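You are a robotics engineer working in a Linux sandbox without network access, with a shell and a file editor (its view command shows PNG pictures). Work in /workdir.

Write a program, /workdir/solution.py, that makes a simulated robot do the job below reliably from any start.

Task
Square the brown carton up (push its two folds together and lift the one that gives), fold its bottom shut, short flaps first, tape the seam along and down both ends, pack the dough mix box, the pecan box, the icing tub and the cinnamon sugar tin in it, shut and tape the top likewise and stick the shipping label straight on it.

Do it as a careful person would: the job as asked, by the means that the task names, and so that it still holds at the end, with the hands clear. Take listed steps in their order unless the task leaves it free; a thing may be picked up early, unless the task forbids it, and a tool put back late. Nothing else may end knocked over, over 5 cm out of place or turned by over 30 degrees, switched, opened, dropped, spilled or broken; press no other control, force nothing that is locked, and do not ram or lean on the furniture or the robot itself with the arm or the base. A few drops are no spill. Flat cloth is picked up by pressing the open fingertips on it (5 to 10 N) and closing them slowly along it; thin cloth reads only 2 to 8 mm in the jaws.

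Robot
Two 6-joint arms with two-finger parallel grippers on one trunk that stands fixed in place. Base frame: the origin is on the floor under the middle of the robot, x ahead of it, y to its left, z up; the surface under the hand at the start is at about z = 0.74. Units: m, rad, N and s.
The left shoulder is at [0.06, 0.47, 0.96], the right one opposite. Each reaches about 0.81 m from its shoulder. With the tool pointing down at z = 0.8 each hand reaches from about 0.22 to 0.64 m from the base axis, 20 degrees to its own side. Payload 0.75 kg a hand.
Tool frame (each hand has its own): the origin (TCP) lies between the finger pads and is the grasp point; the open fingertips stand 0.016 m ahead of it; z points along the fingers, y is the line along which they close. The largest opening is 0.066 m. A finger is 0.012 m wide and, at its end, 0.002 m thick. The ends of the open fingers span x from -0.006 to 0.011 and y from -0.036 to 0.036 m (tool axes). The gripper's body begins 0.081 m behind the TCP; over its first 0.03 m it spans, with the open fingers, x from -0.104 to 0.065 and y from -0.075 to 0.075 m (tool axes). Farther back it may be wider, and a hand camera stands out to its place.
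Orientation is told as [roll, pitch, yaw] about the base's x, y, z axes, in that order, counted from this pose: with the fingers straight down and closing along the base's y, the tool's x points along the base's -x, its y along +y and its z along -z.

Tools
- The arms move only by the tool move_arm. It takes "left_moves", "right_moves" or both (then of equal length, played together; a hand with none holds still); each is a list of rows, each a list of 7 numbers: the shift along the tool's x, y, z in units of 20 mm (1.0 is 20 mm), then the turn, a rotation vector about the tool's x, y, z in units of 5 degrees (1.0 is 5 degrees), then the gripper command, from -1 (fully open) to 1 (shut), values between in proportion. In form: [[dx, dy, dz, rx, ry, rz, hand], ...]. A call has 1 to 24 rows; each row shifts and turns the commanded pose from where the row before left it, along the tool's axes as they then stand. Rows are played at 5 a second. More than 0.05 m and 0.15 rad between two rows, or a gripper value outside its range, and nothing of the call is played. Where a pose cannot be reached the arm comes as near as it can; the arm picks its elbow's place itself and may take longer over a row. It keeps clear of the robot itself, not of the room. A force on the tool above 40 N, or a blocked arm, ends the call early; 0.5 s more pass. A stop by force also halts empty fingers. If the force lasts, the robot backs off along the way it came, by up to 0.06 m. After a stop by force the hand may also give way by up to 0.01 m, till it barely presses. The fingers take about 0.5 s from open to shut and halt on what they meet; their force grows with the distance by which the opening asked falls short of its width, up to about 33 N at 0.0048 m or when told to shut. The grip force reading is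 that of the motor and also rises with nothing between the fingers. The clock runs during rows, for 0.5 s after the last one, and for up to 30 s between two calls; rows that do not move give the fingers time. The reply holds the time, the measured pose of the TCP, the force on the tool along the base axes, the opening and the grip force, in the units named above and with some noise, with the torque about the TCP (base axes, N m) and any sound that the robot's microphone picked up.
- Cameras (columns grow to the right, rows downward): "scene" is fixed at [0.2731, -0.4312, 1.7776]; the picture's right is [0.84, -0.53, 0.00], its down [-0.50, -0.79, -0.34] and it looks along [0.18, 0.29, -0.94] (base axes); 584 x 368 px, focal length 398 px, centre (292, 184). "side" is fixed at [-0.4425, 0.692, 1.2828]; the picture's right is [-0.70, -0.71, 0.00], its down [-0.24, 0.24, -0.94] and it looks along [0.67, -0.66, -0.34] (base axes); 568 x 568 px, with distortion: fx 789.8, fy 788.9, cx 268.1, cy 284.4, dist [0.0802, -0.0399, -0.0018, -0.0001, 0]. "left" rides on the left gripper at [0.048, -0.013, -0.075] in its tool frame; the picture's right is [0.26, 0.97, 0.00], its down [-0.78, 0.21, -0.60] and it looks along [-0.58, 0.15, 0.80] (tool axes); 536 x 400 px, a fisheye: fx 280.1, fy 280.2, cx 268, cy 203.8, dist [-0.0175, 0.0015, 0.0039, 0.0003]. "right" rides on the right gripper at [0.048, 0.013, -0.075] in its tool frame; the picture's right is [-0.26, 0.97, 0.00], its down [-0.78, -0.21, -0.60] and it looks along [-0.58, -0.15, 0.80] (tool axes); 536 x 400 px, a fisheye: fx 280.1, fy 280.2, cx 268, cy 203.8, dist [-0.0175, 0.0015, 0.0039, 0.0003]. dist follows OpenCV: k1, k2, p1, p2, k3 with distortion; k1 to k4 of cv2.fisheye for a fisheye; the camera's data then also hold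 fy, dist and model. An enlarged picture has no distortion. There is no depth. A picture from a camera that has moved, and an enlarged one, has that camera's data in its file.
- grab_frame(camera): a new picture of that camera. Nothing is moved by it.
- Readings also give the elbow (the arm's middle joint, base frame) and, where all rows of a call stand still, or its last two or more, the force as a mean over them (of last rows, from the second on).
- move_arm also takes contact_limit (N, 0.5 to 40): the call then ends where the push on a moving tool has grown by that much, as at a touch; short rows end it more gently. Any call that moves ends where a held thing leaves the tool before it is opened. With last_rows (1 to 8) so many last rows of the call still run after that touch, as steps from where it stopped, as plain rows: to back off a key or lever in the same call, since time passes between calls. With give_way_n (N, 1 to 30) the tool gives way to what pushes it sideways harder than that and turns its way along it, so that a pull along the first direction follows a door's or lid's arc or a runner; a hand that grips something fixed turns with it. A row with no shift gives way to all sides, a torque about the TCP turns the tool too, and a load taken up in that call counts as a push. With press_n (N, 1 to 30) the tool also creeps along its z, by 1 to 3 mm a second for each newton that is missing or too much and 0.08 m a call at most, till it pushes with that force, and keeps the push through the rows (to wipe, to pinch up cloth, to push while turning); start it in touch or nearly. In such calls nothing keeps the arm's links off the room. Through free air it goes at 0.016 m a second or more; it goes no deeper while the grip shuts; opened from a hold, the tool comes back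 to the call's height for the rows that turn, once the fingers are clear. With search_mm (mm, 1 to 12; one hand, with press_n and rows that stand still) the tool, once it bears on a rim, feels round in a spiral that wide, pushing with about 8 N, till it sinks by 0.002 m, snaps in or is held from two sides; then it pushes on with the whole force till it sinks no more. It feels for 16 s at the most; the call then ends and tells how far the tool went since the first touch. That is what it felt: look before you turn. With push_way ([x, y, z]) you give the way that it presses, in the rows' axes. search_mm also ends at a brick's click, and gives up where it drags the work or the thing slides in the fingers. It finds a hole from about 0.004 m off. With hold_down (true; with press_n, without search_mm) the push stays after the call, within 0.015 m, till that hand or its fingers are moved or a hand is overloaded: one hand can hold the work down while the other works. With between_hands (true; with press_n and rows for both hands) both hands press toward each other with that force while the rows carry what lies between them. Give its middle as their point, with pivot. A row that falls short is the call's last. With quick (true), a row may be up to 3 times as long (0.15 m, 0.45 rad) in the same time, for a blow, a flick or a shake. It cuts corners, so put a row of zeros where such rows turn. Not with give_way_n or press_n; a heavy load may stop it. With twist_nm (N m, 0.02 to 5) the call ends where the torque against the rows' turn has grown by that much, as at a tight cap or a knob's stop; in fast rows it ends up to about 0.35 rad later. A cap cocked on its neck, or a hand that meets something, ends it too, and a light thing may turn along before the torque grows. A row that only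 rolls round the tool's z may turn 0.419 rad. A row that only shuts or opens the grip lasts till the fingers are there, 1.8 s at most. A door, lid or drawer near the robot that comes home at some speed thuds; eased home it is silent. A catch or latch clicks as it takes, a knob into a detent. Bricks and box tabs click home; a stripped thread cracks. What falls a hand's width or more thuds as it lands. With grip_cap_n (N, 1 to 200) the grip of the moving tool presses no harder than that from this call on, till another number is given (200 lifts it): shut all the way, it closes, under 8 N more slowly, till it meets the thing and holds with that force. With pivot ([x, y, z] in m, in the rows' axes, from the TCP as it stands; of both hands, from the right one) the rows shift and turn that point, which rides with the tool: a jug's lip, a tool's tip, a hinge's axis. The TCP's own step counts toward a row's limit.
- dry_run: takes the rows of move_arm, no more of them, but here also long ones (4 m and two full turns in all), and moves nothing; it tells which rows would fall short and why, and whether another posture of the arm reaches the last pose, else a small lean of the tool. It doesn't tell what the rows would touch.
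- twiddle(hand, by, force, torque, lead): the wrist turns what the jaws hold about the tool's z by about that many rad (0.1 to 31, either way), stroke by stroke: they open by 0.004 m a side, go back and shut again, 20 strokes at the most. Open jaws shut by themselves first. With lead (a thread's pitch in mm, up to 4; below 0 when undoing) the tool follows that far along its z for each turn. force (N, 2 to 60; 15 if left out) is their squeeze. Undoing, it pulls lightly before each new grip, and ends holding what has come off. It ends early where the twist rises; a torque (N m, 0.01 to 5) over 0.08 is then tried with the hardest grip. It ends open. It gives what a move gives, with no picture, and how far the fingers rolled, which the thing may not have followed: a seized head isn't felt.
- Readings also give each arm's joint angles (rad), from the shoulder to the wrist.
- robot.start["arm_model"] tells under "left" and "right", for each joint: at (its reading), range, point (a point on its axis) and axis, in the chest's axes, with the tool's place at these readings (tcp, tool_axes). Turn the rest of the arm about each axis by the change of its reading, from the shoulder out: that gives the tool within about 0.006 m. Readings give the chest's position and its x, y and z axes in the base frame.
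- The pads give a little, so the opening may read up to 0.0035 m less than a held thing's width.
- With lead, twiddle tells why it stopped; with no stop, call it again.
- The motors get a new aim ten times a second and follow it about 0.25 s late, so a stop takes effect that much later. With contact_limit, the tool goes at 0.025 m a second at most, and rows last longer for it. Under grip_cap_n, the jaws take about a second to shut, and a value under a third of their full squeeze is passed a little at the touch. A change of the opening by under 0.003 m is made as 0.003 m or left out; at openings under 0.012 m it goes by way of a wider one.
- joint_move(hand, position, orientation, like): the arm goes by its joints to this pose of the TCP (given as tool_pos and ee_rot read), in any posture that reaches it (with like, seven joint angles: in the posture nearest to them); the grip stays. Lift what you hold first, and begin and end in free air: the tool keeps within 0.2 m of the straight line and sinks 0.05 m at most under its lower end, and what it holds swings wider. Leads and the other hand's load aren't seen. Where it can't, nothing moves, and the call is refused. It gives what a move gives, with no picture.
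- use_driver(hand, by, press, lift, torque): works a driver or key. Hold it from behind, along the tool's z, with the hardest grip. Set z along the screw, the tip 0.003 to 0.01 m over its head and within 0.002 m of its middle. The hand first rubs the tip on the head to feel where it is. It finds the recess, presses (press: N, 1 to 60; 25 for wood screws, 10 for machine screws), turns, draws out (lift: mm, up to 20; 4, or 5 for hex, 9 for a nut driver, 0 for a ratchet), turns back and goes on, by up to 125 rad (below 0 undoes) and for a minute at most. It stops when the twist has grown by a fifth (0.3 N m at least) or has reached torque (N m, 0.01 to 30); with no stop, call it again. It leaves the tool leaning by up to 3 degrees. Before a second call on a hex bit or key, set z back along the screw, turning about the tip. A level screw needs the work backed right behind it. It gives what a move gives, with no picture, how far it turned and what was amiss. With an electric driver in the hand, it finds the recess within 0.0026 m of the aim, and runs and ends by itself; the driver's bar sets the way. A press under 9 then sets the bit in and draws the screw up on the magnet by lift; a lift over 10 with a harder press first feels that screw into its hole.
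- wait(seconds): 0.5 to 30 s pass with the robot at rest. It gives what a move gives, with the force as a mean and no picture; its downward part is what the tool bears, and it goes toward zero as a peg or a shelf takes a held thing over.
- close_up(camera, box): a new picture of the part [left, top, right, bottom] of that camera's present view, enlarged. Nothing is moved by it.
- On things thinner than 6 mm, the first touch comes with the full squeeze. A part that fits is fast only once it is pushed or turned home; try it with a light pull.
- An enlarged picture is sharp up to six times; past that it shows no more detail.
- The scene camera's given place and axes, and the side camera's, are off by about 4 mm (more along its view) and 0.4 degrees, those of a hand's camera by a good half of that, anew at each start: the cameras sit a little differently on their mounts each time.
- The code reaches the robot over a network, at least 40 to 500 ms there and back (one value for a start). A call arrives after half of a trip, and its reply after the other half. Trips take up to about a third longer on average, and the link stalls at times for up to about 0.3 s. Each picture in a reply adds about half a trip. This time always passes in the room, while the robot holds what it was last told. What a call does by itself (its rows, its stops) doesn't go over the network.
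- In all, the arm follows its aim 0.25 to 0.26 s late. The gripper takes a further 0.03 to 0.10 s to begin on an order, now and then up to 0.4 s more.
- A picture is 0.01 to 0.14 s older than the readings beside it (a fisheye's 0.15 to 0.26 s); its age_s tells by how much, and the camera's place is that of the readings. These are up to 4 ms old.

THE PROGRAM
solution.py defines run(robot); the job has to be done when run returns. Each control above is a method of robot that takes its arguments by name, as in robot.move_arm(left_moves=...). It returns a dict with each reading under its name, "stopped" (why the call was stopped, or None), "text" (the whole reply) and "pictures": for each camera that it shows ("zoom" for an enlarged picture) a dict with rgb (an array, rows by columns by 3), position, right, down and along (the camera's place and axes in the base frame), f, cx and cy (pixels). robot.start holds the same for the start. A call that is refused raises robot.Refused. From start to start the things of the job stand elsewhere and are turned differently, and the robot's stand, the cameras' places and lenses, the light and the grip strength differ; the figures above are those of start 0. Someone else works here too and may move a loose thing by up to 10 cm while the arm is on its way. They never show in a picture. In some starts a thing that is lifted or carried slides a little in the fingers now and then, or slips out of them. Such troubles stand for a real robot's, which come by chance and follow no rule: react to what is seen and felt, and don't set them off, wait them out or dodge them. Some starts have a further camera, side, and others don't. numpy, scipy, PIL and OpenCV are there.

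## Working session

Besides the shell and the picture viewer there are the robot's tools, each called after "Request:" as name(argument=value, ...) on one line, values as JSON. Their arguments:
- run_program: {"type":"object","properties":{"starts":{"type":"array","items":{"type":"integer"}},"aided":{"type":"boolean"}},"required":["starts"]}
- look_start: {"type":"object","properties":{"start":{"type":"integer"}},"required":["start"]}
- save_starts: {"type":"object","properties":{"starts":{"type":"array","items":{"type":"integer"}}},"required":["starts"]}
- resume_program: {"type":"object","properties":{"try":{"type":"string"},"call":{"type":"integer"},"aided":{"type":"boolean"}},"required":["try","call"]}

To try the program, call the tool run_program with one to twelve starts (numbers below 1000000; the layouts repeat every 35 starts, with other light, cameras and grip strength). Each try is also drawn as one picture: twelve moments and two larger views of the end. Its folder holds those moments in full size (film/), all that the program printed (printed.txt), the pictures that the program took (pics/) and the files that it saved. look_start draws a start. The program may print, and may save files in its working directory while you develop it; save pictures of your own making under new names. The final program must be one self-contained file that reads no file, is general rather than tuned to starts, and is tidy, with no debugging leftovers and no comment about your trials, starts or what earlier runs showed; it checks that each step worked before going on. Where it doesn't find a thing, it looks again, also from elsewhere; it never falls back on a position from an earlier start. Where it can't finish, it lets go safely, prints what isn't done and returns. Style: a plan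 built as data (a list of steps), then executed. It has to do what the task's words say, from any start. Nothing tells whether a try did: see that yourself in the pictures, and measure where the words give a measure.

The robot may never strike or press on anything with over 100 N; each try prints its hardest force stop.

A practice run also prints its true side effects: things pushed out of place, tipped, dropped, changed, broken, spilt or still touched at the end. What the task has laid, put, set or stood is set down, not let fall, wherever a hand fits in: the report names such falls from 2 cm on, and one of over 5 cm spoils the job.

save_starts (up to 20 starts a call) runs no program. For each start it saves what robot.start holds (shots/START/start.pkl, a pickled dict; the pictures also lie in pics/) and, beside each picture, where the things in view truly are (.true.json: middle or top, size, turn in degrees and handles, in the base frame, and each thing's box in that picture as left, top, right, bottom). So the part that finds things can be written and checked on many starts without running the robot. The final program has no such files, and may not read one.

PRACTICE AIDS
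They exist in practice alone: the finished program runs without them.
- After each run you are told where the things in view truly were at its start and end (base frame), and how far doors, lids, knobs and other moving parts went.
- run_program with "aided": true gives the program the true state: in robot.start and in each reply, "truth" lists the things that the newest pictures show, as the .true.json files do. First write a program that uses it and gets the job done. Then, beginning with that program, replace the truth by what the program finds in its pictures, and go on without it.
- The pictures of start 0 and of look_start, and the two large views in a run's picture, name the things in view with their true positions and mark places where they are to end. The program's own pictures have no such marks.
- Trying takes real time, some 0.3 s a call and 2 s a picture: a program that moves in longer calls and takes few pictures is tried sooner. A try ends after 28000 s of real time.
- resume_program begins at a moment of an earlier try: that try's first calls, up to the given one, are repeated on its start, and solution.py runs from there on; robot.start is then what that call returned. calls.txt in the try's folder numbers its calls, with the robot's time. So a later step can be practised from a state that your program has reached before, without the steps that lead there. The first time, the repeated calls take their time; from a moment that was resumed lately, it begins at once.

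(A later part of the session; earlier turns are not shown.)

```bash
cd /workdir && cat src/a_geom.py src/b_arms.py
```

```text
import copy
import itertools

import numpy as np
import cv2
from scipy.spatial.transform import Rotation
from scipy.spatial.distance import cdist

DEG = np.pi / 180
UP = np.array([0.0, 0.0, 1.0])
JOINTS = [0, 1, 3, 4, 5, 6]
TOOL_DOWN = np.diag([-1.0, 1.0, -1.0])


def vec(*a):
    return np.array(a, float)


def unit(v):
    v = np.asarray(v, float)
    return v / np.linalg.norm(v)


def turn(axis, degrees):
    return Rotation.from_rotvec(unit(axis) * degrees * DEG).as_matrix()


def rotvec(R):
    return Rotation.from_matrix(R).as_rotvec()


def rotmat(v):
    return Rotation.from_rotvec(v).as_matrix()


def frame(z, y=None, x=None):
    """Tool axes with the fingers along z, and y (or x) as near the given direction as may be."""
    z = unit(z)
    if y is not None:
        y = unit(y - z * np.dot(y, z))
        x = np.cross(y, z)
    else:
        x = unit(x - z * np.dot(x, z))
        y = np.cross(z, x)
    return np.column_stack([x, y, z])


def heading(degrees):
    return vec(np.cos(degrees * DEG), np.sin(degrees * DEG), 0)


def bearing(v):
    return np.arctan2(v[1], v[0]) / DEG


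def leaning(toward, degrees):
    """The direction of fingers that point down while the wrist leans toward a side."""
    return -UP * np.cos(degrees * DEG) - toward * np.sin(degrees * DEG)


def choices(*axes):
    """All combinations of values, each led by its cost; an axis lists its values in the order of preference."""
    return [(0.06 * sum(picks), *(axis[k] for axis, k in zip(axes, picks)))
            for picks in itertools.product(*(range(len(axis)) for axis in axes))]


class Chain:
    """Closed-form kinematics of one arm, with its sizes taken from the robot's arm model."""

    def __init__(self, model, chest):
        at, limits = np.array(model['at'])[JOINTS], np.array(model['range'])[JOINTS]
        points, axes = np.array(model['point'])[JOINTS] + chest, np.array(model['axis'])[JOINTS]
        self.shoulder, elbow, wrist = points[1], points[2], points[4]
        self.upper = np.linalg.norm(elbow - self.shoulder)
        self.fore = np.linalg.norm(wrist - elbow)
        self.palm = np.linalg.norm(np.array(model['tcp']) + chest - wrist)
        self.crook = np.arccos((elbow - self.shoulder)[2] / self.upper) * np.sign(
            np.dot(elbow - self.shoulder, np.cross(axes[1], UP))) - at[1]
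        self.sign = np.sign(vec(axes[0][2], 1, 1, np.dot(axes[3], wrist - elbow), 1,
                                np.dot(axes[5], model['tool_axes'][2])))
        self.low, self.high = limits.T
        self.offset = np.zeros(6)

    def shifted(self, offset):
        """The same arm with joints that truly stand so far from their readings."""
        chain = copy.copy(self)
        chain.offset = offset
        return chain

    def forward(self, q):
        """Tool position and axes, wrist and elbow for (an array of) joint angles."""
        a = (q + self.offset) * self.sign

        def link(pitch):
            return np.stack([np.cos(a[..., 0]) * np.sin(pitch), np.sin(a[..., 0]) * np.sin(pitch), np.cos(pitch)], -1)

        elbow = self.shoulder + self.upper * link(a[..., 1] + self.crook)
        wrist = elbow + self.fore * link(a[..., 1] + a[..., 2])
        R = (Rotation.from_euler('ZY', np.stack([a[..., 0], a[..., 1] + a[..., 2]], -1))
             * Rotation.from_euler('ZYZ', a[..., 3:])).as_matrix()
        return wrist + self.palm * R[..., 2], R, wrist, elbow

    def inverse(self, p, R, flipped=False):
        """Joint angles for (arrays of) poses, and the room they leave to the ends of the reach and the joints."""
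        p, R = np.asarray(p, float), np.asarray(R, float)
        w = p - self.palm * R[..., 2] - self.shoulder
        out, span = np.hypot(w[..., 0], w[..., 1]), np.linalg.norm(w, axis=-1)
        knee = np.arccos(np.clip((span ** 2 - self.upper ** 2 - self.fore ** 2) / (2 * self.upper * self.fore), -1, 1))
        lean = np.arctan2(out, w[..., 2]) - np.arctan2(self.fore * np.sin(knee), self.upper + self.fore * np.cos(knee))
        head = np.arctan2(w[..., 1], w[..., 0])
        M = np.swapaxes(Rotation.from_euler('ZY', np.stack([head, lean + knee], -1)).as_matrix(), -1, -2) @ R
        s = -1.0 if flipped else 1.0
        q = self.sign * np.stack([head, lean - self.crook, knee + self.crook,
                                  np.arctan2(s * M[..., 1, 2], s * M[..., 0, 2]),
                                  s * np.arccos(np.clip(M[..., 2, 2], -1, 1)),
                                  np.arctan2(s * M[..., 2, 1], -s * M[..., 2, 0])], -1) - self.offset
        room = np.minimum(q - self.low, self.high - q).min(-1)
        return q, np.minimum(room, 15 * (self.upper + self.fore - span))

    def torques(self, q, force, point):
        """The joint torques that exert a force at a point given in the tool's frame."""
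        p, R, _, _ = self.forward(q + 1e-5 * np.eye(7, 6, -1))
        work = (p + R @ point) @ force
        return (work[1:] - work[0]) / 1e-5

    def nearest(self, p, R, near):
        """The joint angles for one pose that lie nearest to given ones."""
        return min((self.inverse(p, R, f) for f in (False, True)), key=lambda s: np.abs(s[0] - near).sum())


class View:
    """A picture with its camera."""

    def __init__(self, pic):
        self.rgb = np.asarray(pic['rgb'], np.uint8) if 'rgb' in pic else None
        self.p = np.array(pic['position'], float)
        u, _, vt = np.linalg.svd(np.column_stack([pic['right'], pic['down'], pic['along']]))
        self.R = u @ vt
        self.f = vec(pic['f'], pic.get('fy', pic['f']))
        self.c = vec(pic['cx'], pic['cy'])
        self.fish = pic.get('model') == 'fisheye'
        self.k = np.array(pic.get('dist', [0] * 5), float)

    def placed(self, p, R):
        view = copy.copy(self)
        view.p, view.R = p, R
        return view

    def bend(self, a):
        k = self.k
        return a * (1 + k[0] * a ** 2 + k[1] * a ** 4 + k[2] * a ** 6 + k[3] * a ** 8)

    def project(self, P):
        c = (np.asarray(P, float) - self.p) @ self.R
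        if self.fish:
            r = np.hypot(c[..., 0], c[..., 1]) + 1e-12
            xy = c[..., :2] * (self.bend(np.minimum(np.arctan2(r, c[..., 2]), 1.7)) / r)[..., None]
        else:
            xy = c[..., :2] / np.maximum(c[..., 2:], 1e-6)
            r2 = (xy ** 2).sum(-1, keepdims=True)
            xy = xy * (1 + self.k[0] * r2 + self.k[1] * r2 ** 2)
        return xy * self.f + self.c - 0.5

    def ray(self, uv):
        xy = (np.asarray(uv, float) + 0.5 - self.c) / self.f
        r = np.linalg.norm(xy, axis=-1, keepdims=True) + 1e-12
        a = r.copy()
        if self.fish:
            for _ in range(5):
                a = a * r / self.bend(a)
            c = np.concatenate([xy / r * np.sin(a), np.cos(a)], -1)
        else:
            for _ in range(5):
                a = r / (1 + self.k[0] * a ** 2 + self.k[1] * a ** 4)
            c = np.concatenate([xy / r * a, np.ones_like(a)], -1)
        return (c / np.linalg.norm(c, axis=-1, keepdims=True)) @ self.R.T

    def on_level(self, uv, z):
        d = self.ray(uv)
        return self.p + d * ((z - self.p[2]) / d[..., 2:])
class Unfinished(Exception):
    """A step could not be completed."""


OPEN, SHUT = -1.0, 1.0
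NO_PUSH, NO_LOAD = np.zeros(3), np.zeros((0, 4))
TIP = vec(0.004, 0, 0.016)
STIFFNESS = vec(68, 900, 900, 100, 400, 40)
STICTION = vec(2, 0, 7, 4, 4.5, 2.5) / 1000, vec(0, 27, 0, 0, 0, 0) / 1000
SAG = vec(0, 4, 7, 0, 0, 0) / 1000, vec(0, 30, 0, 0, 0, 0) / 1000


def jaw(width):
    """The gripper command for an opening."""
    return float(np.clip(1 - 2 * width / 0.066, -1, 1))


class Pose:
    """A wanted place and axes of a tool, with its grip (None: as it is) and the force it is to exert."""

    def __init__(self, p, R, grip=None, push=NO_PUSH):
        self.p, self.R, self.grip, self.push = np.array(p, float), np.array(R, float), grip, np.array(push, float)

    def but(self, shift=0.0, **changes):
        return Pose(**{**vars(self), 'p': self.p + shift, **changes})

    def toward(self, other, part):
        return Pose(self.p + (other.p - self.p) * part, self.R @ rotmat(rotvec(self.R.T @ other.R) * part),
                    self.grip if other.grip is None else other.grip, self.push + (other.push - self.push) * part)


def holding(point, R, grip=None, push=NO_PUSH, offset=TIP):
    """The pose that brings the fingertips, or another point given in the tool's frame, to a point of the room."""
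    return Pose(point - R @ offset, R, grip, push)


class Hand:
    """One arm: its readings, the pose it is meant to have, and the command that makes up for its soft joints."""

    def __init__(self, name, start):
        self.name, self.side = name, 1 if name == 'left' else -1
        self.carry()
        self.nominal = self.chain = Chain(start['arm_model'][name], np.array(start['chest position']))
        self.read(start)
        self.goal, self.goal_q = Pose(self.p, self.R, OPEN), self.q
        self.aim_p, self.aim_R = self.p, TOOL_DOWN
        self.way, self.trim = np.zeros(6), np.zeros(6)

    def carry(self, load=NO_LOAD, weight=0, point=(0, 0, 0)):
        """Tell what is held: balls that fill it, its weight and the point that does its work, in the tool's frame."""
        self.load, self.weight, self.point = load, weight, vec(*point)

    def lag(self):
        """How far the working point is behind its wanted place."""
        return self.goal.p - self.p + (self.goal.R - self.R) @ self.point

    def read(self, reply):
        n = self.name
        R = Rotation.from_euler('xyz', reply[n + '_ee_rot']).as_matrix() @ TOOL_DOWN
        self.q = self.nominal.nearest(reply[n + '_tool_pos'], R, np.array(reply[n + '_joint angles'])[JOINTS])[0]
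        self.p, self.R = self.chain.forward(self.q)[:2]
        self.force = np.array(reply[n + '_ft_force'])
        self.width = reply[n + '_gripper_width']

    def halted(self):
        self.aim_p, self.aim_R = self.nominal.forward(self.q)[:2]
        self.goal, self.goal_q = Pose(self.p, self.R, self.goal.grip), self.q

    def command(self, pose, q):
        """The joint angles to ask for, so that the arm comes to rest in a pose."""
        change = q - self.goal_q
        self.way = np.clip(self.way + change / 0.002, -1, 1)
        self.trim = self.trim * np.exp(-np.abs(change).max() / 0.5)
        self.goal, self.goal_q = pose, q
        strain = self.chain.torques(q, pose.push, self.point)
        if self.weight:
            strain += self.chain.torques(q, self.weight * UP, self.load[:, :3].mean(0))
        strain /= STIFFNESS
        out = np.linalg.norm((pose.p - 0.15 * pose.R[:, 2] - self.chain.shoulder)[:2])
        return q + (STICTION[0] + STICTION[1] * out) * self.way - SAG[0] - SAG[1] * out + self.trim + strain

    def row(self, pose):
        """The row of move_arm that leads on to a pose."""
        p, R, _, _ = self.nominal.forward(self.command(pose, self.chain.nearest(pose.p, pose.R, self.goal_q)[0]))
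        shift, twist = self.aim_R.T @ (p - self.aim_p), rotvec(self.aim_R.T @ R)
        part = 1 / max(1, np.linalg.norm(shift) / 0.049, np.linalg.norm(twist) / 0.148)
        self.aim_p, self.aim_R = self.aim_p + self.aim_R @ shift * part, self.aim_R @ rotmat(twist * part)
        return [float(v) for v in (*shift * part / 0.02, *twist * part / (5 * DEG), pose.grip)]

    def correct(self):
        """Take the present lag of the joints into the next commands."""
        lag = self.goal_q - self.q
        self.way = np.where(np.abs(lag) > 0.002, np.sign(lag), self.way)
        self.trim = np.clip(self.trim + lag, -0.06, 0.06)


class Arms:
    """Moves the hands through poses given in the base frame."""

    def __init__(self, robot):
        self.robot = robot
        self.left, self.right = self.hands = Hand('left', robot.start), Hand('right', robot.start)
        self.reply, self.heard = robot.start, ''

    def take(self, reply):
        self.reply = reply
        self.heard += ' '.join(line for line in reply['text'].split('\n') if line.startswith('heard'))
        for hand in self.hands:
            hand.read(reply)
        return reply['stopped'] or ('out of reach' if 'out of reach' in reply['text'] else None)

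    def play(self, paths, **options):
        """Play equally long lists of poses, one pose a row. Returns why it was stopped, if it was."""
        for first in range(0, len(next(iter(paths.values()))), 24):
            rows = {hand.name + '_moves': [hand.row(pose) for pose in path[first:first + 24]]
                    for hand, path in paths.items()}
            stopped = self.take(self.robot.move_arm(**rows, **options))
            if stopped:
                for hand in self.hands:
                    hand.halted()
                return stopped
        return None

    def jump(self, hand, q):
        """Go to a posture by the joints. Tells whether the robot found a way."""
        before = copy.copy(hand)
        q = hand.command(Pose(*hand.chain.forward(q)[:2], hand.goal.grip), q)
        hand.aim_p, hand.aim_R, _, _ = hand.nominal.forward(q)
        angles = Rotation.from_matrix(hand.aim_R @ TOOL_DOWN.T).as_euler('xyz')
        try:
            stopped = self.take(self.robot.joint_move(hand=hand.name, position=hand.aim_p.tolist(),
                                                      orientation=angles.tolist(), like=np.insert(q, 2, 0).tolist()))
        except self.robot.Refused:
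            vars(hand).update(vars(before))
            return False
        if stopped:
            for each in self.hands:
                each.halted()
            raise Unfinished('the %s arm was stopped on its way: %s' % (hand.name, stopped))
        return True

    def move(self, left=None, right=None, step=0.03, spin=6.0, **options):
        """Go through waypoints on straight lines; both hands pass theirs together."""
        ways = {h: (w if isinstance(w, list) else [w]) for h, w in zip(self.hands, (left, right)) if w is not None}
        paths = {h: [h.goal] for h in ways}
        for k in range(max(len(w) for w in ways.values())):
            legs = {h: (paths[h][-1], w[min(k, len(w) - 1)]) for h, w in ways.items()}
            n = int(np.ceil(max(max(1, np.linalg.norm(b.p - a.p) / step, np.linalg.norm(b.push - a.push) / 4,
                                    np.linalg.norm(rotvec(a.R.T @ b.R)) / (spin * DEG)) for a, b in legs.values())))
            for h, (a, b) in legs.items():
                paths[h] += [a.toward(b, i / n) for i in range(1, n + 1)]
        return self.play({h: path[1:] for h, path in paths.items()}, **options)

    def go(self, hand, way, **options):
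        return self.move(**{hand.name: way}, **options)

    def settle(self, *hands, within=0.002):
        """Bring hands that are in free air onto their poses."""
        for _ in range(3):
            off = [h for h in hands if np.linalg.norm(h.lag()) > within]
            if not off:
                return
            for hand in off:
                hand.correct()
            self.play({h: [h.goal] for h in off})

    def feel(self, hand, way, most, stride=0.003):
        """Creep along a direction till the hand comes no farther. Returns how far it got, or None."""
        first, lag = hand.goal, []
        for gone in np.arange(stride, most + stride, stride):
            self.go(hand, first.but(way * gone))
            lag.append(hand.lag() @ way)
            if lag[-1] - min(lag) > 0.0028:
                gone -= lag[-1] - min(lag)
                self.go(hand, first.but(way * gone))
                return gone
        return None

    def grip(self, hand, value, **options):
        return self.play({hand: [hand.goal.but(grip=value)] * 2}, **options)

    def look(self, camera):
        return View(self.robot.grab_frame(camera=camera)['pictures'][camera])

    def zoom(self, camera, box):
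        return View(self.robot.close_up(camera=camera, box=[float(v) for v in box])['pictures']['zoom'])
```

```bash
cd /workdir && cat src/c_room.py src/d_carton.py src/e1_lens.py src/e2_fit.py
```

```text
TABLE = 0.74
FINGER_BALLS = np.array([(0, 1, 15, 1), (9, 1, 15, 1), (-1, 4, 2, 4), (9, 4, 2, 4), (-4, 7, -12, 7), (9, 7, -12, 7),
                         (-8, 10, -28, 10), (10, 10, -28, 10), (-11, 13, -45, 13), (11, 13, -45, 13),
                         (-11, 13, -66, 13), (11, 13, -66, 13)]) / 1000
BODY_BALLS = np.array([(x, y, -90, 14) for x in (-17, 17) for y in (-62, -37, -12, 12, 37, 62)]
                      + [(52, 17, -82, 17), (-90, 0, -118, 28), (-55, 0, -120, 22)]
                      + [(0, 0, z, 38) for z in (-130, -165, -200)]) / 1000
BRACKET, BODY = 6 + 13, 6 + len(BODY_BALLS)


class Block:
    """A box-shaped piece of the room."""

    def __init__(self, centre, size, R=np.eye(3)):
        self.centre, self.half, self.R = np.array(centre, float), np.array(size, float) / 2, R

    def distance(self, points):
        d = np.abs((points - self.centre) @ self.R) - self.half
        return np.linalg.norm(np.maximum(d, 0), axis=-1) + np.minimum(d.max(-1), 0)


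def balls(hand, q, width):
    """Centres and radii of balls that fill the forearm, the hand's body, the fingers and the load, in this order."""
    p, R, wrist, elbow = hand.chain.forward(q)
    finger = FINGER_BALLS + vec(0, width / 2, 0, 0)
    own = np.vstack([BODY_BALLS * vec(1, -hand.side, 1, 1), finger, finger * vec(1, -1, 1, 1), hand.load])
    along = np.linspace(0.15, 1, 6)[:, None]
    centres = np.concatenate([wrist[..., None, :] + along * (elbow - wrist)[..., None, :],
                              p[..., None, :] + own[:, :3] @ np.swapaxes(R, -1, -2)], -2)
    return centres, np.concatenate([np.full(6, 0.04), own[:, 3]])


def route(free, start, goal, low, high, detour):
    """Postures that lead from start to goal by free straight legs, found by growing two trees."""
    chance = np.random.default_rng(detour)
    trees = [[start]], [[goal]]
    found = [start, goal] if not detour and free(start, goal) else None
    for k in range(1500):
        if found:
            break
        mine, others = trees[k % 2], trees[1 - k % 2]
        aim = np.clip(start + (goal - start) * chance.random() + chance.normal(0, 0.25 + k / 600, 6), low, high)
        base = min(mine, key=lambda way: np.abs(way[-1] - aim).sum())
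        aim = base[-1] + (aim - base[-1]) * chance.uniform(0.3, 1)
        if abs(aim[4]) > 0.15 and free(base[-1], aim):
            mine.append(base + [aim])
            meet = min(others, key=lambda way: np.abs(way[-1] - aim).sum())
            if free(aim, meet[-1]):
                found = (mine[-1] + meet[::-1])[::1 - 2 * (k % 2)]
    if not found:
        return None
    way, k = [], 0
    while k < len(found) - 1:
        k = next(j for j in range(len(found) - 1, k, -1) if j == k + 1 or not detour and free(found[k], found[j]))
        way.append(found[k])
    return way


class Way:
    """Poses of one hand that it can go through, with the choice that gave them and their joint angles."""

    def __init__(self, hand, option, poses, q, merit):
        self.hand, self.option, self.poses, self.q, self.merit = hand, option, poses, q, merit


class Mover(Arms):
    """Arms that know the room: they pick ways that they can follow, and travel around things."""

    def __init__(self, robot):
        super().__init__(robot)
        self.room = {'table': [Block((0.7, 0, TABLE - 0.1), (1.1, 3, 0.2))],
                     'stand': [Block((-0.13, 0, 0.73), (0.6, 1.5, 0.2))]}

    def other(self, hand):
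        return self.left if hand is self.right else self.right

    def gaps(self, hand, q, width, touch=(), ignore=()):
        """The least gap to the room; the fingers and the load may meet what is to be touched."""
        centres, radii = balls(hand, q, width)
        base = Block(hand.chain.shoulder - 0.05 * UP, (0.16, 0.16, 0.24))
        bracket = np.linalg.norm(centres[..., :6, :] - centres[..., BRACKET:BRACKET + 1, :], axis=-1).min(-1)
        gaps = [(base.distance(centres[..., 6:, :]) - radii[6:]).min(-1), 2 * (bracket - 0.066)]
        for name, blocks in self.room.items():
            n = BODY if name in touch else None
            gaps += [(b.distance(centres[..., :n, :]) - radii[:n]).min(-1) for b in blocks if name not in ignore]
        return np.min(gaps, axis=0)

    def ways(self, hand, make, options, touch=(), ignore=(), width=0.066, gap=0.02):
        """The ways that the hand can follow, best first. Each option is a cost followed by arguments for make."""
        paths = [make(*option[1:]) for option in options]
        p, R = (np.array([[getattr(pose, k) for pose in path] for path in paths]) for k in 'pR')
        found = []
        for flipped in (False, True):
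            q, room = hand.chain.inverse(p.reshape(-1, 3), R.reshape(-1, 3, 3), flipped)
            q, room = q.reshape(len(paths), -1, 6), room.reshape(len(paths), -1)
            ease = np.minimum(room - 0.07, np.abs(q[..., 4]) - 0.2).min(1) / 0.2
            smooth = np.abs(np.diff(q, axis=1)).max((1, 2), initial=0) < 1.0
            for k in np.flatnonzero((ease > 0) & smooth):
                clear = self.gaps(hand, q[k], width, touch, ignore).min() / gap
                cost = options[k][0] + 0.02 * np.abs(q[k, 0] - hand.q).max() + 0.3 * flipped
                if clear > 0:
                    found.append(Way(hand, options[k][1:], paths[k], q[k], min(ease[k], 1) + min(clear, 1) - cost))
        return sorted(found, key=lambda way: -way.merit)

    def choose(self, hand, make, options, **rules):
        found = self.ways(hand, make, options, **rules)
        if not found:
            raise Unfinished('the %s hand has no free way within its reach' % hand.name)
        return found[0]

    def pair(self, lefts, rights):
        """The best two ways that the hands can go side by side."""
        def merit(ways):
            (a, ra), (b, rb) = (balls(way.hand, way.q, 0.033 * (1 - way.poses[1].grip)) for way in ways)
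            apart = (np.linalg.norm(a[:, :, None] - b[:, None], axis=-1) - ra[:, None] - rb).min()
            return ways[0].merit + ways[1].merit + min(apart / 0.015, 2) if apart > 0 else -np.inf

        best = max(itertools.product(lefts[:8], rights[:8]), key=merit, default=None)
        if best is None or merit(best) == -np.inf:
            raise Unfinished('the hands have no free way side by side')
        return best

    def legs(self, hand, goal, ignore, detour):
        """Postures that lead to a goal, clear of the room and of the other arm."""
        other = self.other(hand)
        there, sizes = balls(other, other.q, other.width)

        def gaps(q):
            centres, radii = balls(hand, q, hand.width)
            apart = np.linalg.norm(centres[..., None, :] - there, axis=-1) - radii[:, None] - sizes
            return np.minimum(self.gaps(hand, q, hand.width, ignore=ignore), apart.min((-1, -2)) - 0.01)

        ends = np.array([hand.q, goal])
        at_ends = gaps(ends) - 0.004

        def free(a, b):
            q = np.linspace(a, b, 3 + int(np.abs(b - a) @ vec(20, 20, 15, 8, 8, 6)))
            needed = (at_ends + 0.04 * np.abs(q[:, None] - ends)[..., :3].max(-1)).min(-1)
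            return np.all(gaps(q) > np.minimum(needed, 0.035))

        way = route(free, hand.q, goal, hand.chain.low + 0.1, hand.chain.high - 0.1, detour)
        if way is None:
            raise Unfinished('the %s arm finds no free route' % hand.name)
        strides = (1 + detour) * vec(0.6, 0.6, 0.6, 0.3, 0.3, 0.2)
        stops = [q for a, b in zip([hand.q] + way, way) for q in np.linspace(a, b, 2 + int(np.abs(b - a) @ strides))[1:]]
        return [q for q in stops[:-1] if abs(q[4]) > 0.12] + stops[-1:]

    def travel(self, hand, goal, ignore=()):
        """Go to a posture by the joints; where the robot refuses a leg, take another route."""
        for detour in range(5):
            if all(self.jump(hand, q) for q in self.legs(hand, goal, ignore, detour)):
                return
        raise Unfinished('the %s arm refuses every route' % hand.name)

    def enter(self, *ways):
        """Take up the first pose of each way."""
        for way in ways:
            if way.poses[0].grip not in (None, way.hand.goal.grip):
                self.grip(way.hand, way.poses[0].grip)
            self.travel(way.hand, way.q[0])


HALF_LONG, HALF_WIDE, WALL, FLAP = 0.122, 0.087, 0.111, 0.085
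LEFT, RIGHT, FAR, NEAR = SIDES = (1, 0), (-1, 0), (0, 1), (0, -1)


class Carton:
    """The standing carton: the middle of its upper rim, its heading and the angles of its upper flaps (90 is shut)."""

    def __init__(self, centre, facing, angles=(0, 0, 0, 0)):
        self.c, self.facing, self.angles = np.array(centre, float), facing, dict(zip(SIDES, angles))
        self.v, self.u = heading(facing), heading(facing + 90)
        self.R = np.column_stack([self.v, self.u, UP])

    def at(self, along, across=0.0, up=0.0):
        return self.c + along * self.u + across * self.v + up * UP

    def out(self, side):
        return side[0] * self.u + side[1] * self.v

    def flap(self, side, angle):
        """The middle of a flap's hinge, the direction from there to its edge, and its outer normal."""
        out, cos, sin = self.out(side), np.cos(angle * DEG), np.sin(angle * DEG)
        hinge = self.at(side[0] * HALF_LONG, side[1] * HALF_WIDE, -0.004 * abs(side[0]))
        return hinge, UP * cos - out * sin, out * cos + UP * sin

    def on(self, side, angle, radius, off=0.002):
        hinge, along, normal = self.flap(side, angle)
        return hinge + radius * along + off * normal

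    def walls(self):
        height = self.c[2] - TABLE
        return [Block(self.at(a * HALF_LONG, b * HALF_WIDE, -height / 2),
                      (0.178 if a else 0.004, 0.248 if b else 0.004, height), self.R) for a, b in SIDES]

    def flaps(self):
        blocks = []
        for side, angle in self.angles.items():
            hinge, along, normal = self.flap(side, angle)
            blocks.append(Block(hinge + FLAP / 2 * along, (FLAP, 0.162 if side[0] else 0.24, 0.004),
                                np.column_stack([along, np.cross(normal, along), normal])))
        return blocks


SURVEY = np.array([(75, 0, 125, -60, 65, -25), (25, 35, 70, 0, 80, -100), (15, 25, 90, -130, -50, -50),
                   (85, 45, 60, 115, -70, 40), (10, 15, 115, 95, 55, 55), (70, 55, 35, -25, 65, 155)]) * DEG
ARM_SPREAD = np.r_[vec(1.2, 0.3, 0.2, 2.5, 2.5, 2.5) * DEG, [0.002] * 3, [0.003] * 3]
SCENE_SPREAD = np.r_[[0.004] * 3, [0.005] * 3]


def landmarks(view):
    """Marks in a picture that is laid flat on the table: their places there, their rays in the camera, their looks."""
    origin, pitch = vec(0.15, -0.7, TABLE + 0.02), 0.001
    grid = origin + pitch * np.stack(np.meshgrid(np.arange(900), np.arange(1300), 0), -1)[:, :, 0]
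    uv = view.project(grid).astype(np.float32)
    grey = cv2.cvtColor(view.rgb, cv2.COLOR_RGB2GRAY)
    lit = cv2.erode(cv2.dilate((grey > 70).astype(np.uint8), np.ones((7, 7))), np.ones((13, 13)), borderValue=0)
    usable = cv2.remap(lit, uv, None, cv2.INTER_NEAREST)
    usable &= np.linalg.norm(grid - view.p, axis=-1) < 2.4 * (view.p[2] - origin[2])
    flat, sift = cv2.remap(grey, uv, None, cv2.INTER_CUBIC), cv2.SIFT_create(1500, 3, 0.02, enable_precise_upscale=True)
    marks = [cv2.KeyPoint(*k.pt, k.size, 0, k.response, k.octave)
             for k in {k.pt: k for k in sift.detect(flat, usable) if k.size < 14}.values()]
    if len(marks) < 3:
        return None
    marks, looks = sift.compute(flat, marks)
    places = origin + pitch * np.array([(*k.pt, 0) for k in marks])
    rays = (places - view.p) @ view.R
    return places, rays / np.linalg.norm(rays, axis=1, keepdims=True), np.sqrt(looks / looks.sum(1, keepdims=True))


def alike(a, b):
    """The numbers of the landmarks that two pictures share."""
    unlike = 2 - 2 * a[2] @ b[2].T
    unlike[cdist(a[0], b[0]) > 0.15] = 4
    best, two = unlike.argmin(1), np.partition(unlike, 1, axis=1)[:, :2]
    sure = np.flatnonzero((two[:, 0] < np.minimum(0.5 * two[:, 1], 0.12)) & (unlike.argmin(0)[best] == np.arange(len(best))))
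    return sure, best[sure]


class Cameras:
    """Pictures with the true places of their cameras."""

    def __init__(self, arms):
        self.arms, self.robot = arms, arms.robot
        self.hands = {hand.name: hand for hand in arms.hands}
        self.errors = {'scene': np.zeros(6), 'left': np.zeros(12), 'right': np.zeros(12)}
        self.scene = View(self.robot.start['pictures']['scene'])

    def true(self, camera, view, q, error):
        """A view put where it truly was; a hand's error holds six joint offsets and then its camera's shift and turn."""
        if camera == 'scene':
            return view.placed(view.p + error[:3], rotmat(error[3:]) @ view.R)
        chain = self.hands[camera].nominal
        p, R, _, _ = chain.forward(np.array([q, q + error[:6]]))
        return view.placed(p[1] + R[1] @ ((view.p - p[0]) @ R[0] + error[6:9]), R[1] @ rotmat(error[9:]) @ R[0].T @ view.R)

    def shoot(self, camera, point=None, radius=None):
        """A picture as it is told, with the posture that it was taken in; the scene's can be enlarged round a point."""
        if camera != 'scene':
            self.arms.take(self.robot.wait(seconds=0.5))
            return camera, View(self.robot.grab_frame(camera=camera)['pictures'][camera]), self.hands[camera].q
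        if point is None:
            return camera, View(self.robot.grab_frame(camera=camera)['pictures'][camera]), None
        size = vec(*self.scene.rgb.shape[1::-1])
        half = np.minimum(radius * self.scene.f / np.linalg.norm(point - self.scene.p), size / 2)
        middle = np.clip(self.scene.project(point), half, size - half)
        box = [float(v) for v in (*(middle - half), *(middle + half))]
        return camera, View(self.robot.close_up(camera=camera, box=box)['pictures']['zoom']), None

    def look(self, camera, point=None, radius=None):
        return self.true(*self.shoot(camera, point, radius), self.errors[camera])

    def calibrate(self, shots):
        """Find the errors of joints and cameras that make the rays to each landmark meet. Tells whether they do."""
        marks = [landmarks(view) for _, view, _ in shots]
        links = []
        for i, j in itertools.combinations([k for k, found in enumerate(marks) if found], 2):
            a, b = alike(marks[i], marks[j])
            if shots[j][0] != 'scene':
                links += [(i, j, *marks[i][1][m], *marks[j][1][n]) for m, n in list(zip(a, b))[::1 + len(a) // 80]]
        if len(links) < 200:
            return False
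        links = np.array(links)
        i, j = links[:, :2].T.astype(int)
        spread = np.r_[SCENE_SPREAD, ARM_SPREAD, ARM_SPREAD]

        def errors(x):
            return dict(zip(self.errors, np.split(x * spread, (6, 18))))

        def misses(x):
            error = errors(x)
            views = [self.true(*shot, error[shot[0]]) for shot in shots]
            p, R = np.array([view.p for view in views]), np.array([view.R for view in views])
            a, b = np.einsum('nij,nj->ni', R[i], links[:, 2:5]), np.einsum('nij,nj->ni', R[j], links[:, 5:])
            na, nb = np.cross(p[j] - p[i], a), np.cross(p[j] - p[i], b)
            return (na * b).sum(1) / np.sqrt((na ** 2 + nb ** 2).sum(1) + 1e-12)

        x = np.zeros(len(spread))
        for scale in (0.05, 0.03, 0.02, 0.01, 0.005, 0.003, 0.002, 0.002, 0.002, 0.002):
            miss = misses(x)
            slopes = np.array([(misses(x + 1e-4 * e) - miss) / 1e-4 for e in np.eye(len(x))])
            weighted = slopes * (scale / (scale ** 2 + miss ** 2)) ** 2
            x -= np.linalg.solve(weighted @ slopes.T + np.eye(len(x)), weighted @ miss + x)
        self.errors = errors(x)
        for name, hand in self.hands.items():
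            hand.chain = hand.nominal.shifted(self.errors[name][:6])
            hand.read(self.arms.reply)
            hand.goal = Pose(*hand.chain.forward(hand.goal_q)[:2], hand.goal.grip)
        met = np.abs(misses(x)) < 0.004
        log('calib',len(links),met.mean(),np.median(np.abs(misses(x)))*280)
        return met.mean() > 0.6


HUES = {'card': (-72, -42, 0.18, 0.56), 'orange': (-68, -32, 0.56, 3), 'yellow': (-110, -70, 0.45, 3),
        'red': (-32, 15, 0.35, 3), 'green': (-168, -122, 0.22, 3), 'blue': (132, 168, 0.38, 3)}
CROP = 256


class Palette:
    """Sorts the pixels of one camera by colour, measured against the grey of the table."""

    def __init__(self, views):
        rgb = np.concatenate([view.rgb[::3, ::3].reshape(-1, 3) for view in views])
        rgb = rgb[(rgb[:, 1] > np.median(rgb[:, 1])) & (rgb.max(1) < 250)]
        self.grey = np.zeros(2)
        for near in (0.2, 0.12, 0.06):
            tint = self.tint(rgb)
            neutral = np.linalg.norm(tint, axis=-1) < near
            self.grey += np.median(tint[neutral], axis=0)
        self.level = np.median(rgb[neutral, 1])

    def tint(self, rgb):
        logs = np.log(rgb + 8.0)
        return logs[..., ::2] - logs[..., 1:2] - self.grey

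    def sort(self, rgb):
        tint, light = self.tint(rgb), rgb.max(-1) / self.level
        hue, depth = np.arctan2(tint[..., 1], tint[..., 0]) / DEG, np.linalg.norm(tint, axis=-1)
        masks = {name: (hue > first) & (hue < last) & (depth > low) & (depth < high) & (light > 0.17)
                 for name, (first, last, low, high) in HUES.items()}
        plain = ~np.any(list(masks.values()), axis=0)
        masks.update(pale=plain & (light > 0.68), dark=plain & (light <= 0.68))
        return masks


def evidence(view, colours):
    """For each pixel: 1 where it has one of the colours, -1 where bare table shows, 0 where something may be in front."""
    wanted = np.any([view.masks[name] for name in colours], axis=0)
    return wanted.astype(np.float32) - (view.masks['pale'] & ~wanted)


class Crop:
    """The evidence of one picture round a point, as a pinhole camera that is aimed there would see it."""

    def __init__(self, view, values, point, radius):
        self.p, self.R = view.p, frame(point - view.p, x=view.R[:, 0])
        self.f = CROP / 2 * np.linalg.norm(point - view.p) / radius
        xy = (np.stack(np.meshgrid(*[np.arange(CROP)] * 2), -1) - CROP / 2) / self.f
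        uv = view.project(self.p + np.dstack([xy, np.ones((CROP, CROP))]) @ self.R.T).astype(np.float32)
        self.values = cv2.remap(values, uv, None, cv2.INTER_LINEAR)

    def cover(self, parts):
        """The pixels that convex parts cover."""
        mask = np.zeros((CROP, CROP), np.float32)
        seen = (np.concatenate(parts) - self.p) @ self.R
        uv = (16 * (seen[:, :2] / np.maximum(seen[:, 2:], 0.02) * self.f + CROP / 2)).astype(np.int32)
        first = 0
        for part in parts:
            cv2.fillConvexPoly(mask, cv2.convexHull(uv[first:first + len(part)]), 1, shift=4)
            first += len(part)
        return mask


def fit(crops, shape, guesses, steps):
    """The numbers for which a shape covers the most evidence, and the shares of it that are borne out and gainsaid."""
    def merit(x):
        parts = shape(*x)
        return sum(np.vdot(crop.cover(parts), crop.values) for crop in crops)

    def climb(x, scales):
        best = merit(x)
        for scale in scales:
            for _ in range(12):
                before = best
                for step in scale * np.vstack([np.diag(steps), -np.diag(steps)]):
                    tried = merit(x + step)
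                    if tried > best:
                        x, best = x + step, tried
                if best == before:
                    break
        return x

    x = climb(max((climb(vec(*guess), (1, 0.5, 0.25)) for guess in guesses), key=merit), (0.12, 0.06, 0.03))
    covered = np.concatenate([crop.values[crop.cover(shape(*x)) > 0] for crop in crops])
    sure = max(1, np.abs(covered).sum())
    return x, sure / max(1, len(covered)), -covered[covered < 0].sum() / sure


def spot(views, colours, z, size, region):
    """The place on a level where the pictures show the most of some colours, within x and y limits."""
    pitch = 0.005
    grid = np.stack(np.meshgrid(*(np.arange(*limits, pitch) for limits in region), z), -1)[:, :, 0]
    votes = sum(cv2.remap(evidence(view, colours), view.project(grid).astype(np.float32), None, cv2.INTER_LINEAR).clip(0)
                for view in views)
    return grid.reshape(-1, 3)[cv2.GaussianBlur(votes, (0, 0), size / 3 / pitch).argmax()]


def brick(low, high):
    return np.array(list(itertools.product(*zip(low, high))), float)


def drum(x, y, radius, bottom, top):
    return np.array([(x, y, z) + radius * heading(a) for a in range(0, 360, 20) for z in (bottom, top)])


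def laid(parts, z):
    """The shape of a rigid thing on a level: its parts for a place and a heading."""
    def shape(x, y, facing):
        cos, sin = np.cos(facing * DEG), np.sin(facing * DEG)
        return [part @ vec((cos, sin, 0), (-sin, cos, 0), UP) + (x, y, z) for part in parts]
    return shape
```

```bash
cd /workdir && sed -n 1,280p src/f_steps.py
```

```text
FACING = 46
DECK = vec(0.08, 0, 0.83)
GUN_WEIGHT, GUN_DROOP = 4, 4
PADS = vec(0.004, 0, 0.009)
GUN_GRIP, GUN_ROLLER, GUN_SLANT = vec(-0.040, -0.017, -0.002), vec(0.142, -0.051, 0), 60
GUN_BALLS = np.array([(11, 8, 0, 29), (62, 8, 0, 29), (36, 34, 0, 29), (36, -18, 0, 29), (100, -28, 0, 26),
                      (136, -43, 0, 24), (-90, -17, 0, 17), (-138, -17, 0, 17)]) / 1000


class Good:
    """A thing to be packed: its size, and its place along and across the carton."""

    def __init__(self, name, size, weight, berth):
        self.name, self.size, self.weight, self.berth, self.round = name, vec(*size), weight, berth, size[0] == size[1]


GOODS = (Good('dough mix box', (0.11, 0.052, 0.068), 2, (-0.045, -0.037)),
         Good('pecan box', (0.09, 0.046, 0.052), 1, (0.05, 0.04)),
         Good('icing tub', (0.054, 0.054, 0.058), 1, (0.058, -0.037)),
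         Good('cinnamon sugar tin', (0.046, 0.046, 0.07), 1, (-0.055, 0.04)))


def gun_grasp(slant):
    """The tool's axes in the tape gun's, for fingers that slant toward the roller."""
    return frame(vec(np.sin(slant * DEG), 0, -np.cos(slant * DEG)), x=vec(1, 0, 0))


class Job:
    """The steps of the job."""

    def __init__(self, robot):
        self.arms = Mover(robot)
        self.left, self.right = self.arms.hands
        self.cameras = Cameras(self.arms)
        self.eyes = Eyes(self.arms)
        self.room = self.arms.room

    def move(self, *arguments, **options):
        stopped = self.arms.move(*arguments, **options)
        if stopped:
            raise Unfinished('a move was stopped: ' + stopped)

    def go(self, hand, way, **options):
        self.move(**{hand.name: way}, **options)

    def park(self, *hands):
        for hand in hands:
            self.arms.travel(hand, vec(0, -35, 125, 0, 80, 0) * DEG)

    def calibrate(self):
        """Look at the table from several postures, to learn how far hands and cameras are from their readings."""
        arms, cameras = self.arms, self.cameras
        self.room['things'] = [Block((0.45, 0, 0.79), (0.7, 1.6, 0.12))]
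        self.room['leaflet'] = [Block((0.8, 0, 0.95), (0.36, 1.6, 0.6))]
        self.park(self.left, self.right)
        shots = [cameras.shoot('scene', vec(x, y, TABLE), 0.2) for x, y in ((0.43, -0.3), (0.43, 0.12), (0.75, -0.1))]
        for hand in arms.hands:
            for q in SURVEY:
                arms.travel(hand, q)
                shots.append(cameras.shoot(hand.name))
            self.park(hand)
        self.shots = shots
        if not cameras.calibrate(shots):
            raise Unfinished('the pictures do not agree with each other')

    def model(self, box):
        self.box = box
        self.room['walls'], self.room['flaps'] = box.walls(), box.flaps()
        return box

    def stand_up(self, place, goal, below):
        """Take the lying carton by its uppermost near flap, and stand it on its far end with flaps this long below."""
        arms, hand = self.arms, self.right
        self.park(self.left, self.right)
        front, facing = self.eyes.lying()
        u, v = heading(facing + 90), heading(facing)
        self.room['walls'] = [Block(front + 0.087 * UP, (0.281, 0.25, 0.178), np.column_stack([v, u, UP]))]
        self.room['flaps'] = []

        def path(skew, side, aside, first, last):
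            def pose(point, pitch, swung, grip):
                R = turn(UP, swung) @ turn(u, pitch) @ frame(turn(UP, skew) @ v, y=-side * UP)
                return holding(point, R, grip)

            edge = front + aside * u - 0.098 * v + 0.175 * UP
            end = place + 0.087 * heading(goal) + aside * heading(goal + 90)
            poses = [pose(edge - 0.06 * v + 0.09 * UP, first, 0, OPEN), pose(edge - 0.055 * v + 0.02 * UP, first, 0, OPEN),
                     pose(edge, first, 0, OPEN), pose(edge + 0.004 * v + 0.02 * UP, first, 0, SHUT)]
            for part, back, height, tilt, pitch, swung in (
                    (0.15, 0, 0.235, 0.3, 42, 0), (0.3, 0, 0.26, 0.6, 60, 0), (0.45, 0, 0.265, 0.8, 80, 0.1),
                    (0.8, 0.05, 0.235, 1, last + 6, 0.7), (1, 0.03, 0.21, 1, last + 3, 1), (1, 0.005, 0.19, 1, last, 1)):
                point = vec(*(edge + (end - edge) * part)[:2], TABLE + height + tilt * below) - back * heading(goal)
                poses.append(pose(point, pitch, swung * (goal - facing), SHUT))
            clear = poses[-1].but(0.02 * UP, grip=jaw(0.04))
            return poses + [clear, clear.but(0.03 * UP - 0.07 * heading(goal))]

        way = arms.choose(hand, path, choices((15, 25, 5, -10), (1, -1), (-0.01, -0.04), (25, 35), (91, 87, 83, 79)),
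                          ignore=('walls',))
        note('T1', way)
        arms.enter(way)
        self.go(hand, way.poses[1:3], step=0.015)
        self.go(hand, way.poses[3], step=0.005)
        arms.grip(hand, SHUT)
        see('pinch')
        self.go(hand, way.poses[4:-2], step=0.012, spin=4)
        see('carried')
        arms.feel(hand, -UP, 0.05, 0.004)
        arms.grip(hand, jaw(0.04))
        self.go(hand, way.poses[-2:], step=0.015)
        see('stood')
        self.model(Carton(place + (TABLE + WALL + below) * UP, goal))

    def clamp(self, track, squeeze, options):
        """Take the carton between two fingertips on its end walls, and lead it through a track of places and axes."""
        arms = self.arms

        def tip(end):
            def path(lean, away, roll):
                toward = turn(UP, away) @ vec(0, end, 0)
                R = frame(leaning(toward, lean), x=-UP) @ turn(UP, -end * roll)

                def pose(middle, axes, out, push=0):
                    u = end * axes[:, 1]
                    return holding(middle + (HALF_LONG + out) * u, axes @ R, SHUT, -push * u)

                return ([pose(*track[0], 0.05).but(0.04 * UP), pose(*track[0], 0.025), pose(*track[0], 0)]
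                        + [pose(*stop, 0, squeeze) for stop in track]
                        + [pose(*track[-1], 0.02), pose(*track[-1], 0.05).but(0.04 * UP)])
            return path

        ways = [arms.choose(hand, tip(hand.side), options, ignore=('walls', 'flaps'), width=0.0) for hand in arms.hands]
        note('clamp', *ways)
        arms.enter(*ways)
        self.move(*(way.poses[1] for way in ways))
        arms.settle(*arms.hands)
        self.move(*(way.poses[2:4] for way in ways), step=0.008)
        see('touch')
        for k in range(3, len(track) + 3, 2):
            self.move(*(way.poses[k:min(k + 2, len(track) + 3)] for way in ways), step=0.006, spin=3)
            see('k%d' % k)
        self.move(*(way.poses[-2:] for way in ways), step=0.008)
        see('free')

    def swivel(self, place, facing, squeeze=5, leans=(40, 32, 50)):
        """Slide and turn the shut carton on the table."""
        self.park(self.left, self.right)
        box = self.model(self.eyes.standing(self.box))
        goal = Carton((*place[:2], box.c[2]), facing, box.angles.values())
        self.clamp([(box.c + (goal.c - box.c) * t - 0.025 * UP, turn(UP, box.facing + (facing - box.facing) * t))
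                    for t in np.linspace(0, 1, 5)], squeeze, choices(leans, (0, -20, 20, -40), (0, 180)))
        self.model(goal)

    def tip_over(self):
        """Lay the carton on its far wall, with its open top toward the robot."""
        self.park(self.left, self.right)
        box = self.model(self.eyes.standing(self.box))
        lever = vec(-HALF_WIDE - 0.048, 0, WALL + FLAP - 0.03)

        def stop(angle):
            R = turn(vec(0, 1, 0), angle)
            ahead = max(0, ((R - turn(vec(0, 1, 0), 50)) @ lever)[0])
            middle = box.at(0, -0.048 + ahead, TABLE - box.c[2] + (R @ lever)[2] + 0.003 * (angle > 0))
            return middle, box.R @ turn(vec(0, 1, 0), min(angle, 48))

        self.clamp([stop(angle) for angle in np.linspace(0, 90, 10)], 12, choices((97,), (0, -10, 10), (-30, -20, -10)))

    def fold_short(self):
        """Fold both short flaps in, and bend a long one over them so that it keeps them down."""
        arms, left, right = self.arms, self.left, self.right
        self.park(left, right)
        box = self.model(self.eyes.standing(self.box))
        u, v = box.u, box.v
        angles = np.linspace(0, 97, 9)

        def two_tips(lean):
            R = frame(leaning(u, lean), x=u)
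            ready = holding(box.on(LEFT, 0, 0.066, 0.03), R, OPEN)
            poses = [holding(box.on(LEFT, a, 0.066), R, OPEN) for a in angles]
            return [ready.but(0.03 * UP + 0.01 * u), ready] + poses + [poses[-1].but(0.09 * u + 0.05 * UP)]

        def one_pad(lean, tilt):
            R = frame(turn(u, -tilt) @ leaning(-u, lean), x=-v)
            pad = TIP + vec(0, 0.033 * np.sign(-u @ R[:, 1]), 0)
            ready = holding(box.on(RIGHT, 0, 0.07, 0.02), R, OPEN, offset=pad)
            poses = [holding(box.on(RIGHT, a, 0.07), R, OPEN, offset=pad) for a in angles]
            wedge = holding(box.at(0, -0.005, -0.024), R, OPEN)
            return [ready.but(0.045 * UP), ready] + poses + [wedge.but(0.012 * UP), wedge, wedge.but(-0.14 * R[:, 2])]

        rules = dict(ignore=('flaps',), touch=('walls',))
        pusher = arms.choose(left, two_tips, choices((58, 52, 65, 72)), **rules)
        wedger = arms.choose(right, one_pad, choices((8,), (12, 18, 6)), **rules)
        note('S1', pusher, wedger)
        arms.enter(wedger, pusher)
        self.move(pusher.poses[1], wedger.poses[1])
        see('beside')
        self.move(pusher.poses[2:11], wedger.poses[2:11], step=0.01)
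        see('shorts')
        self.go(right, wedger.poses[11:13], step=0.005)
        self.go(left, pusher.poses[11], step=0.015)
        see('wedged')
        box.angles.update({LEFT: 100, RIGHT: 100})
        self.model(box)

    def fold_long(self):
        """Fold both long flaps over the short ones, and keep them shut with the left hand's two fingertips."""
        arms, left, right = self.arms, self.left, self.right
        box = self.model(self.eyes.standing(self.box))
        u, v = box.u, box.v

        def pinch(lean, side):
            def pose(angle, back, grip):
                hinge, along, _ = box.flap(FAR, angle)
                z = -along * np.cos(lean * DEG) - u * np.sin(lean * DEG)
                return holding(hinge + 0.038 * along + 0.072 * u - back * z, frame(z, x=-side * u), grip)

            return ([pose(0, 0.09, jaw(0.05)), pose(0, 0, jaw(0.05))] + [pose(a, 0, SHUT) for a in (16, 32, 48, 64, 52, 40)]
                    + [pose(40, 0.09, jaw(0.03))])

        def finger(lean, away):
            def pose(angle, along=0.07, off=0.003):
                return holding(box.on(NEAR, angle, 0.062, off) + along * u, R, SHUT)

            toward = heading(box.facing + away)
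            R = frame(leaning(toward, lean), x=toward)
            return ([pose(0, off=0.03).but(0.04 * UP), pose(0, off=0.03)] + [pose(a) for a in (0, 15, 30, 45, 60, 75, 88)]
                    + [pose(88, -0.04), pose(90, -0.04, 0.08)])

        def straddle(lean, along):
            R = frame(leaning(u, lean), x=u)
            return [holding(box.at(along, across, up), R, OPEN)
                    for across, up in ((0.035, 0.095), (0.032, 0.055), (0.012, 0.038), (0, 0.02), (0, 0.002))]

        rules = dict(ignore=('flaps',), touch=('walls',), gap=0.01)
        bender = arms.choose(left, pinch, choices((52, 58, 46, 64, 70), (1, -1)), **rules)
        closer = arms.choose(right, finger, choices((35, 28, 45), (210, 230, 190)), width=0.0, **rules)
        holder = arms.choose(left, straddle, choices((50, 56, 44), (0.045, 0.06)), **rules)
        note('S3', bender, closer, holder)
        arms.enter(bender)
        self.go(left, bender.poses[1], step=0.015)
        arms.grip(left, SHUT)
        see('pinch')
        self.go(left, bender.poses[2:6], spin=4)
        see('bent')
        arms.grip(right, SHUT)
        self.go(right, right.goal.but(-0.14 * right.goal.R[:, 2]), step=0.012)
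        box.angles[FAR] = 60
        self.model(box)
        see('out')
        arms.enter(closer)
        self.go(right, closer.poses[1])
        self.move([bender.poses[k].but(push=-force * v) for k, force in zip((5, 5, 5, 5, 6, 7, 7), (0, 3, 4, 3, 1.5, 0, 0))],
                  closer.poses[2:9], step=0.01, spin=4)
        see('near')
        self.go(right, closer.poses[9], step=0.015)
        self.go(right, closer.poses[9].but(-0.006 * UP, push=-12 * UP), step=0.005)
        see('near shut')
        arms.grip(left, jaw(0.03))
        self.go(left, bender.poses[8], step=0.015)
        box.angles.update({LEFT: 90, RIGHT: 90, NEAR: 90, FAR: 35})
        self.model(box)
        see('released')
        arms.enter(holder)
        self.go(left, holder.poses[1:], step=0.01)
        self.go(left, holder.poses[-1].but(-0.008 * UP, push=-14 * UP), step=0.005)
        see('both')
        self.go(right, [closer.poses[9], closer.poses[10]], step=0.015)
        box.angles[FAR] = 90
        self.model(box)
        see('held')

    def splay(self):
        """Bend both long flaps outward, each hand against the other."""
        arms = self.arms
        self.park(self.left, self.right)
        box = self.model(self.eyes.standing(self.box))
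        u, v = box.u, box.v

        def path(side, along, R, grip):
```

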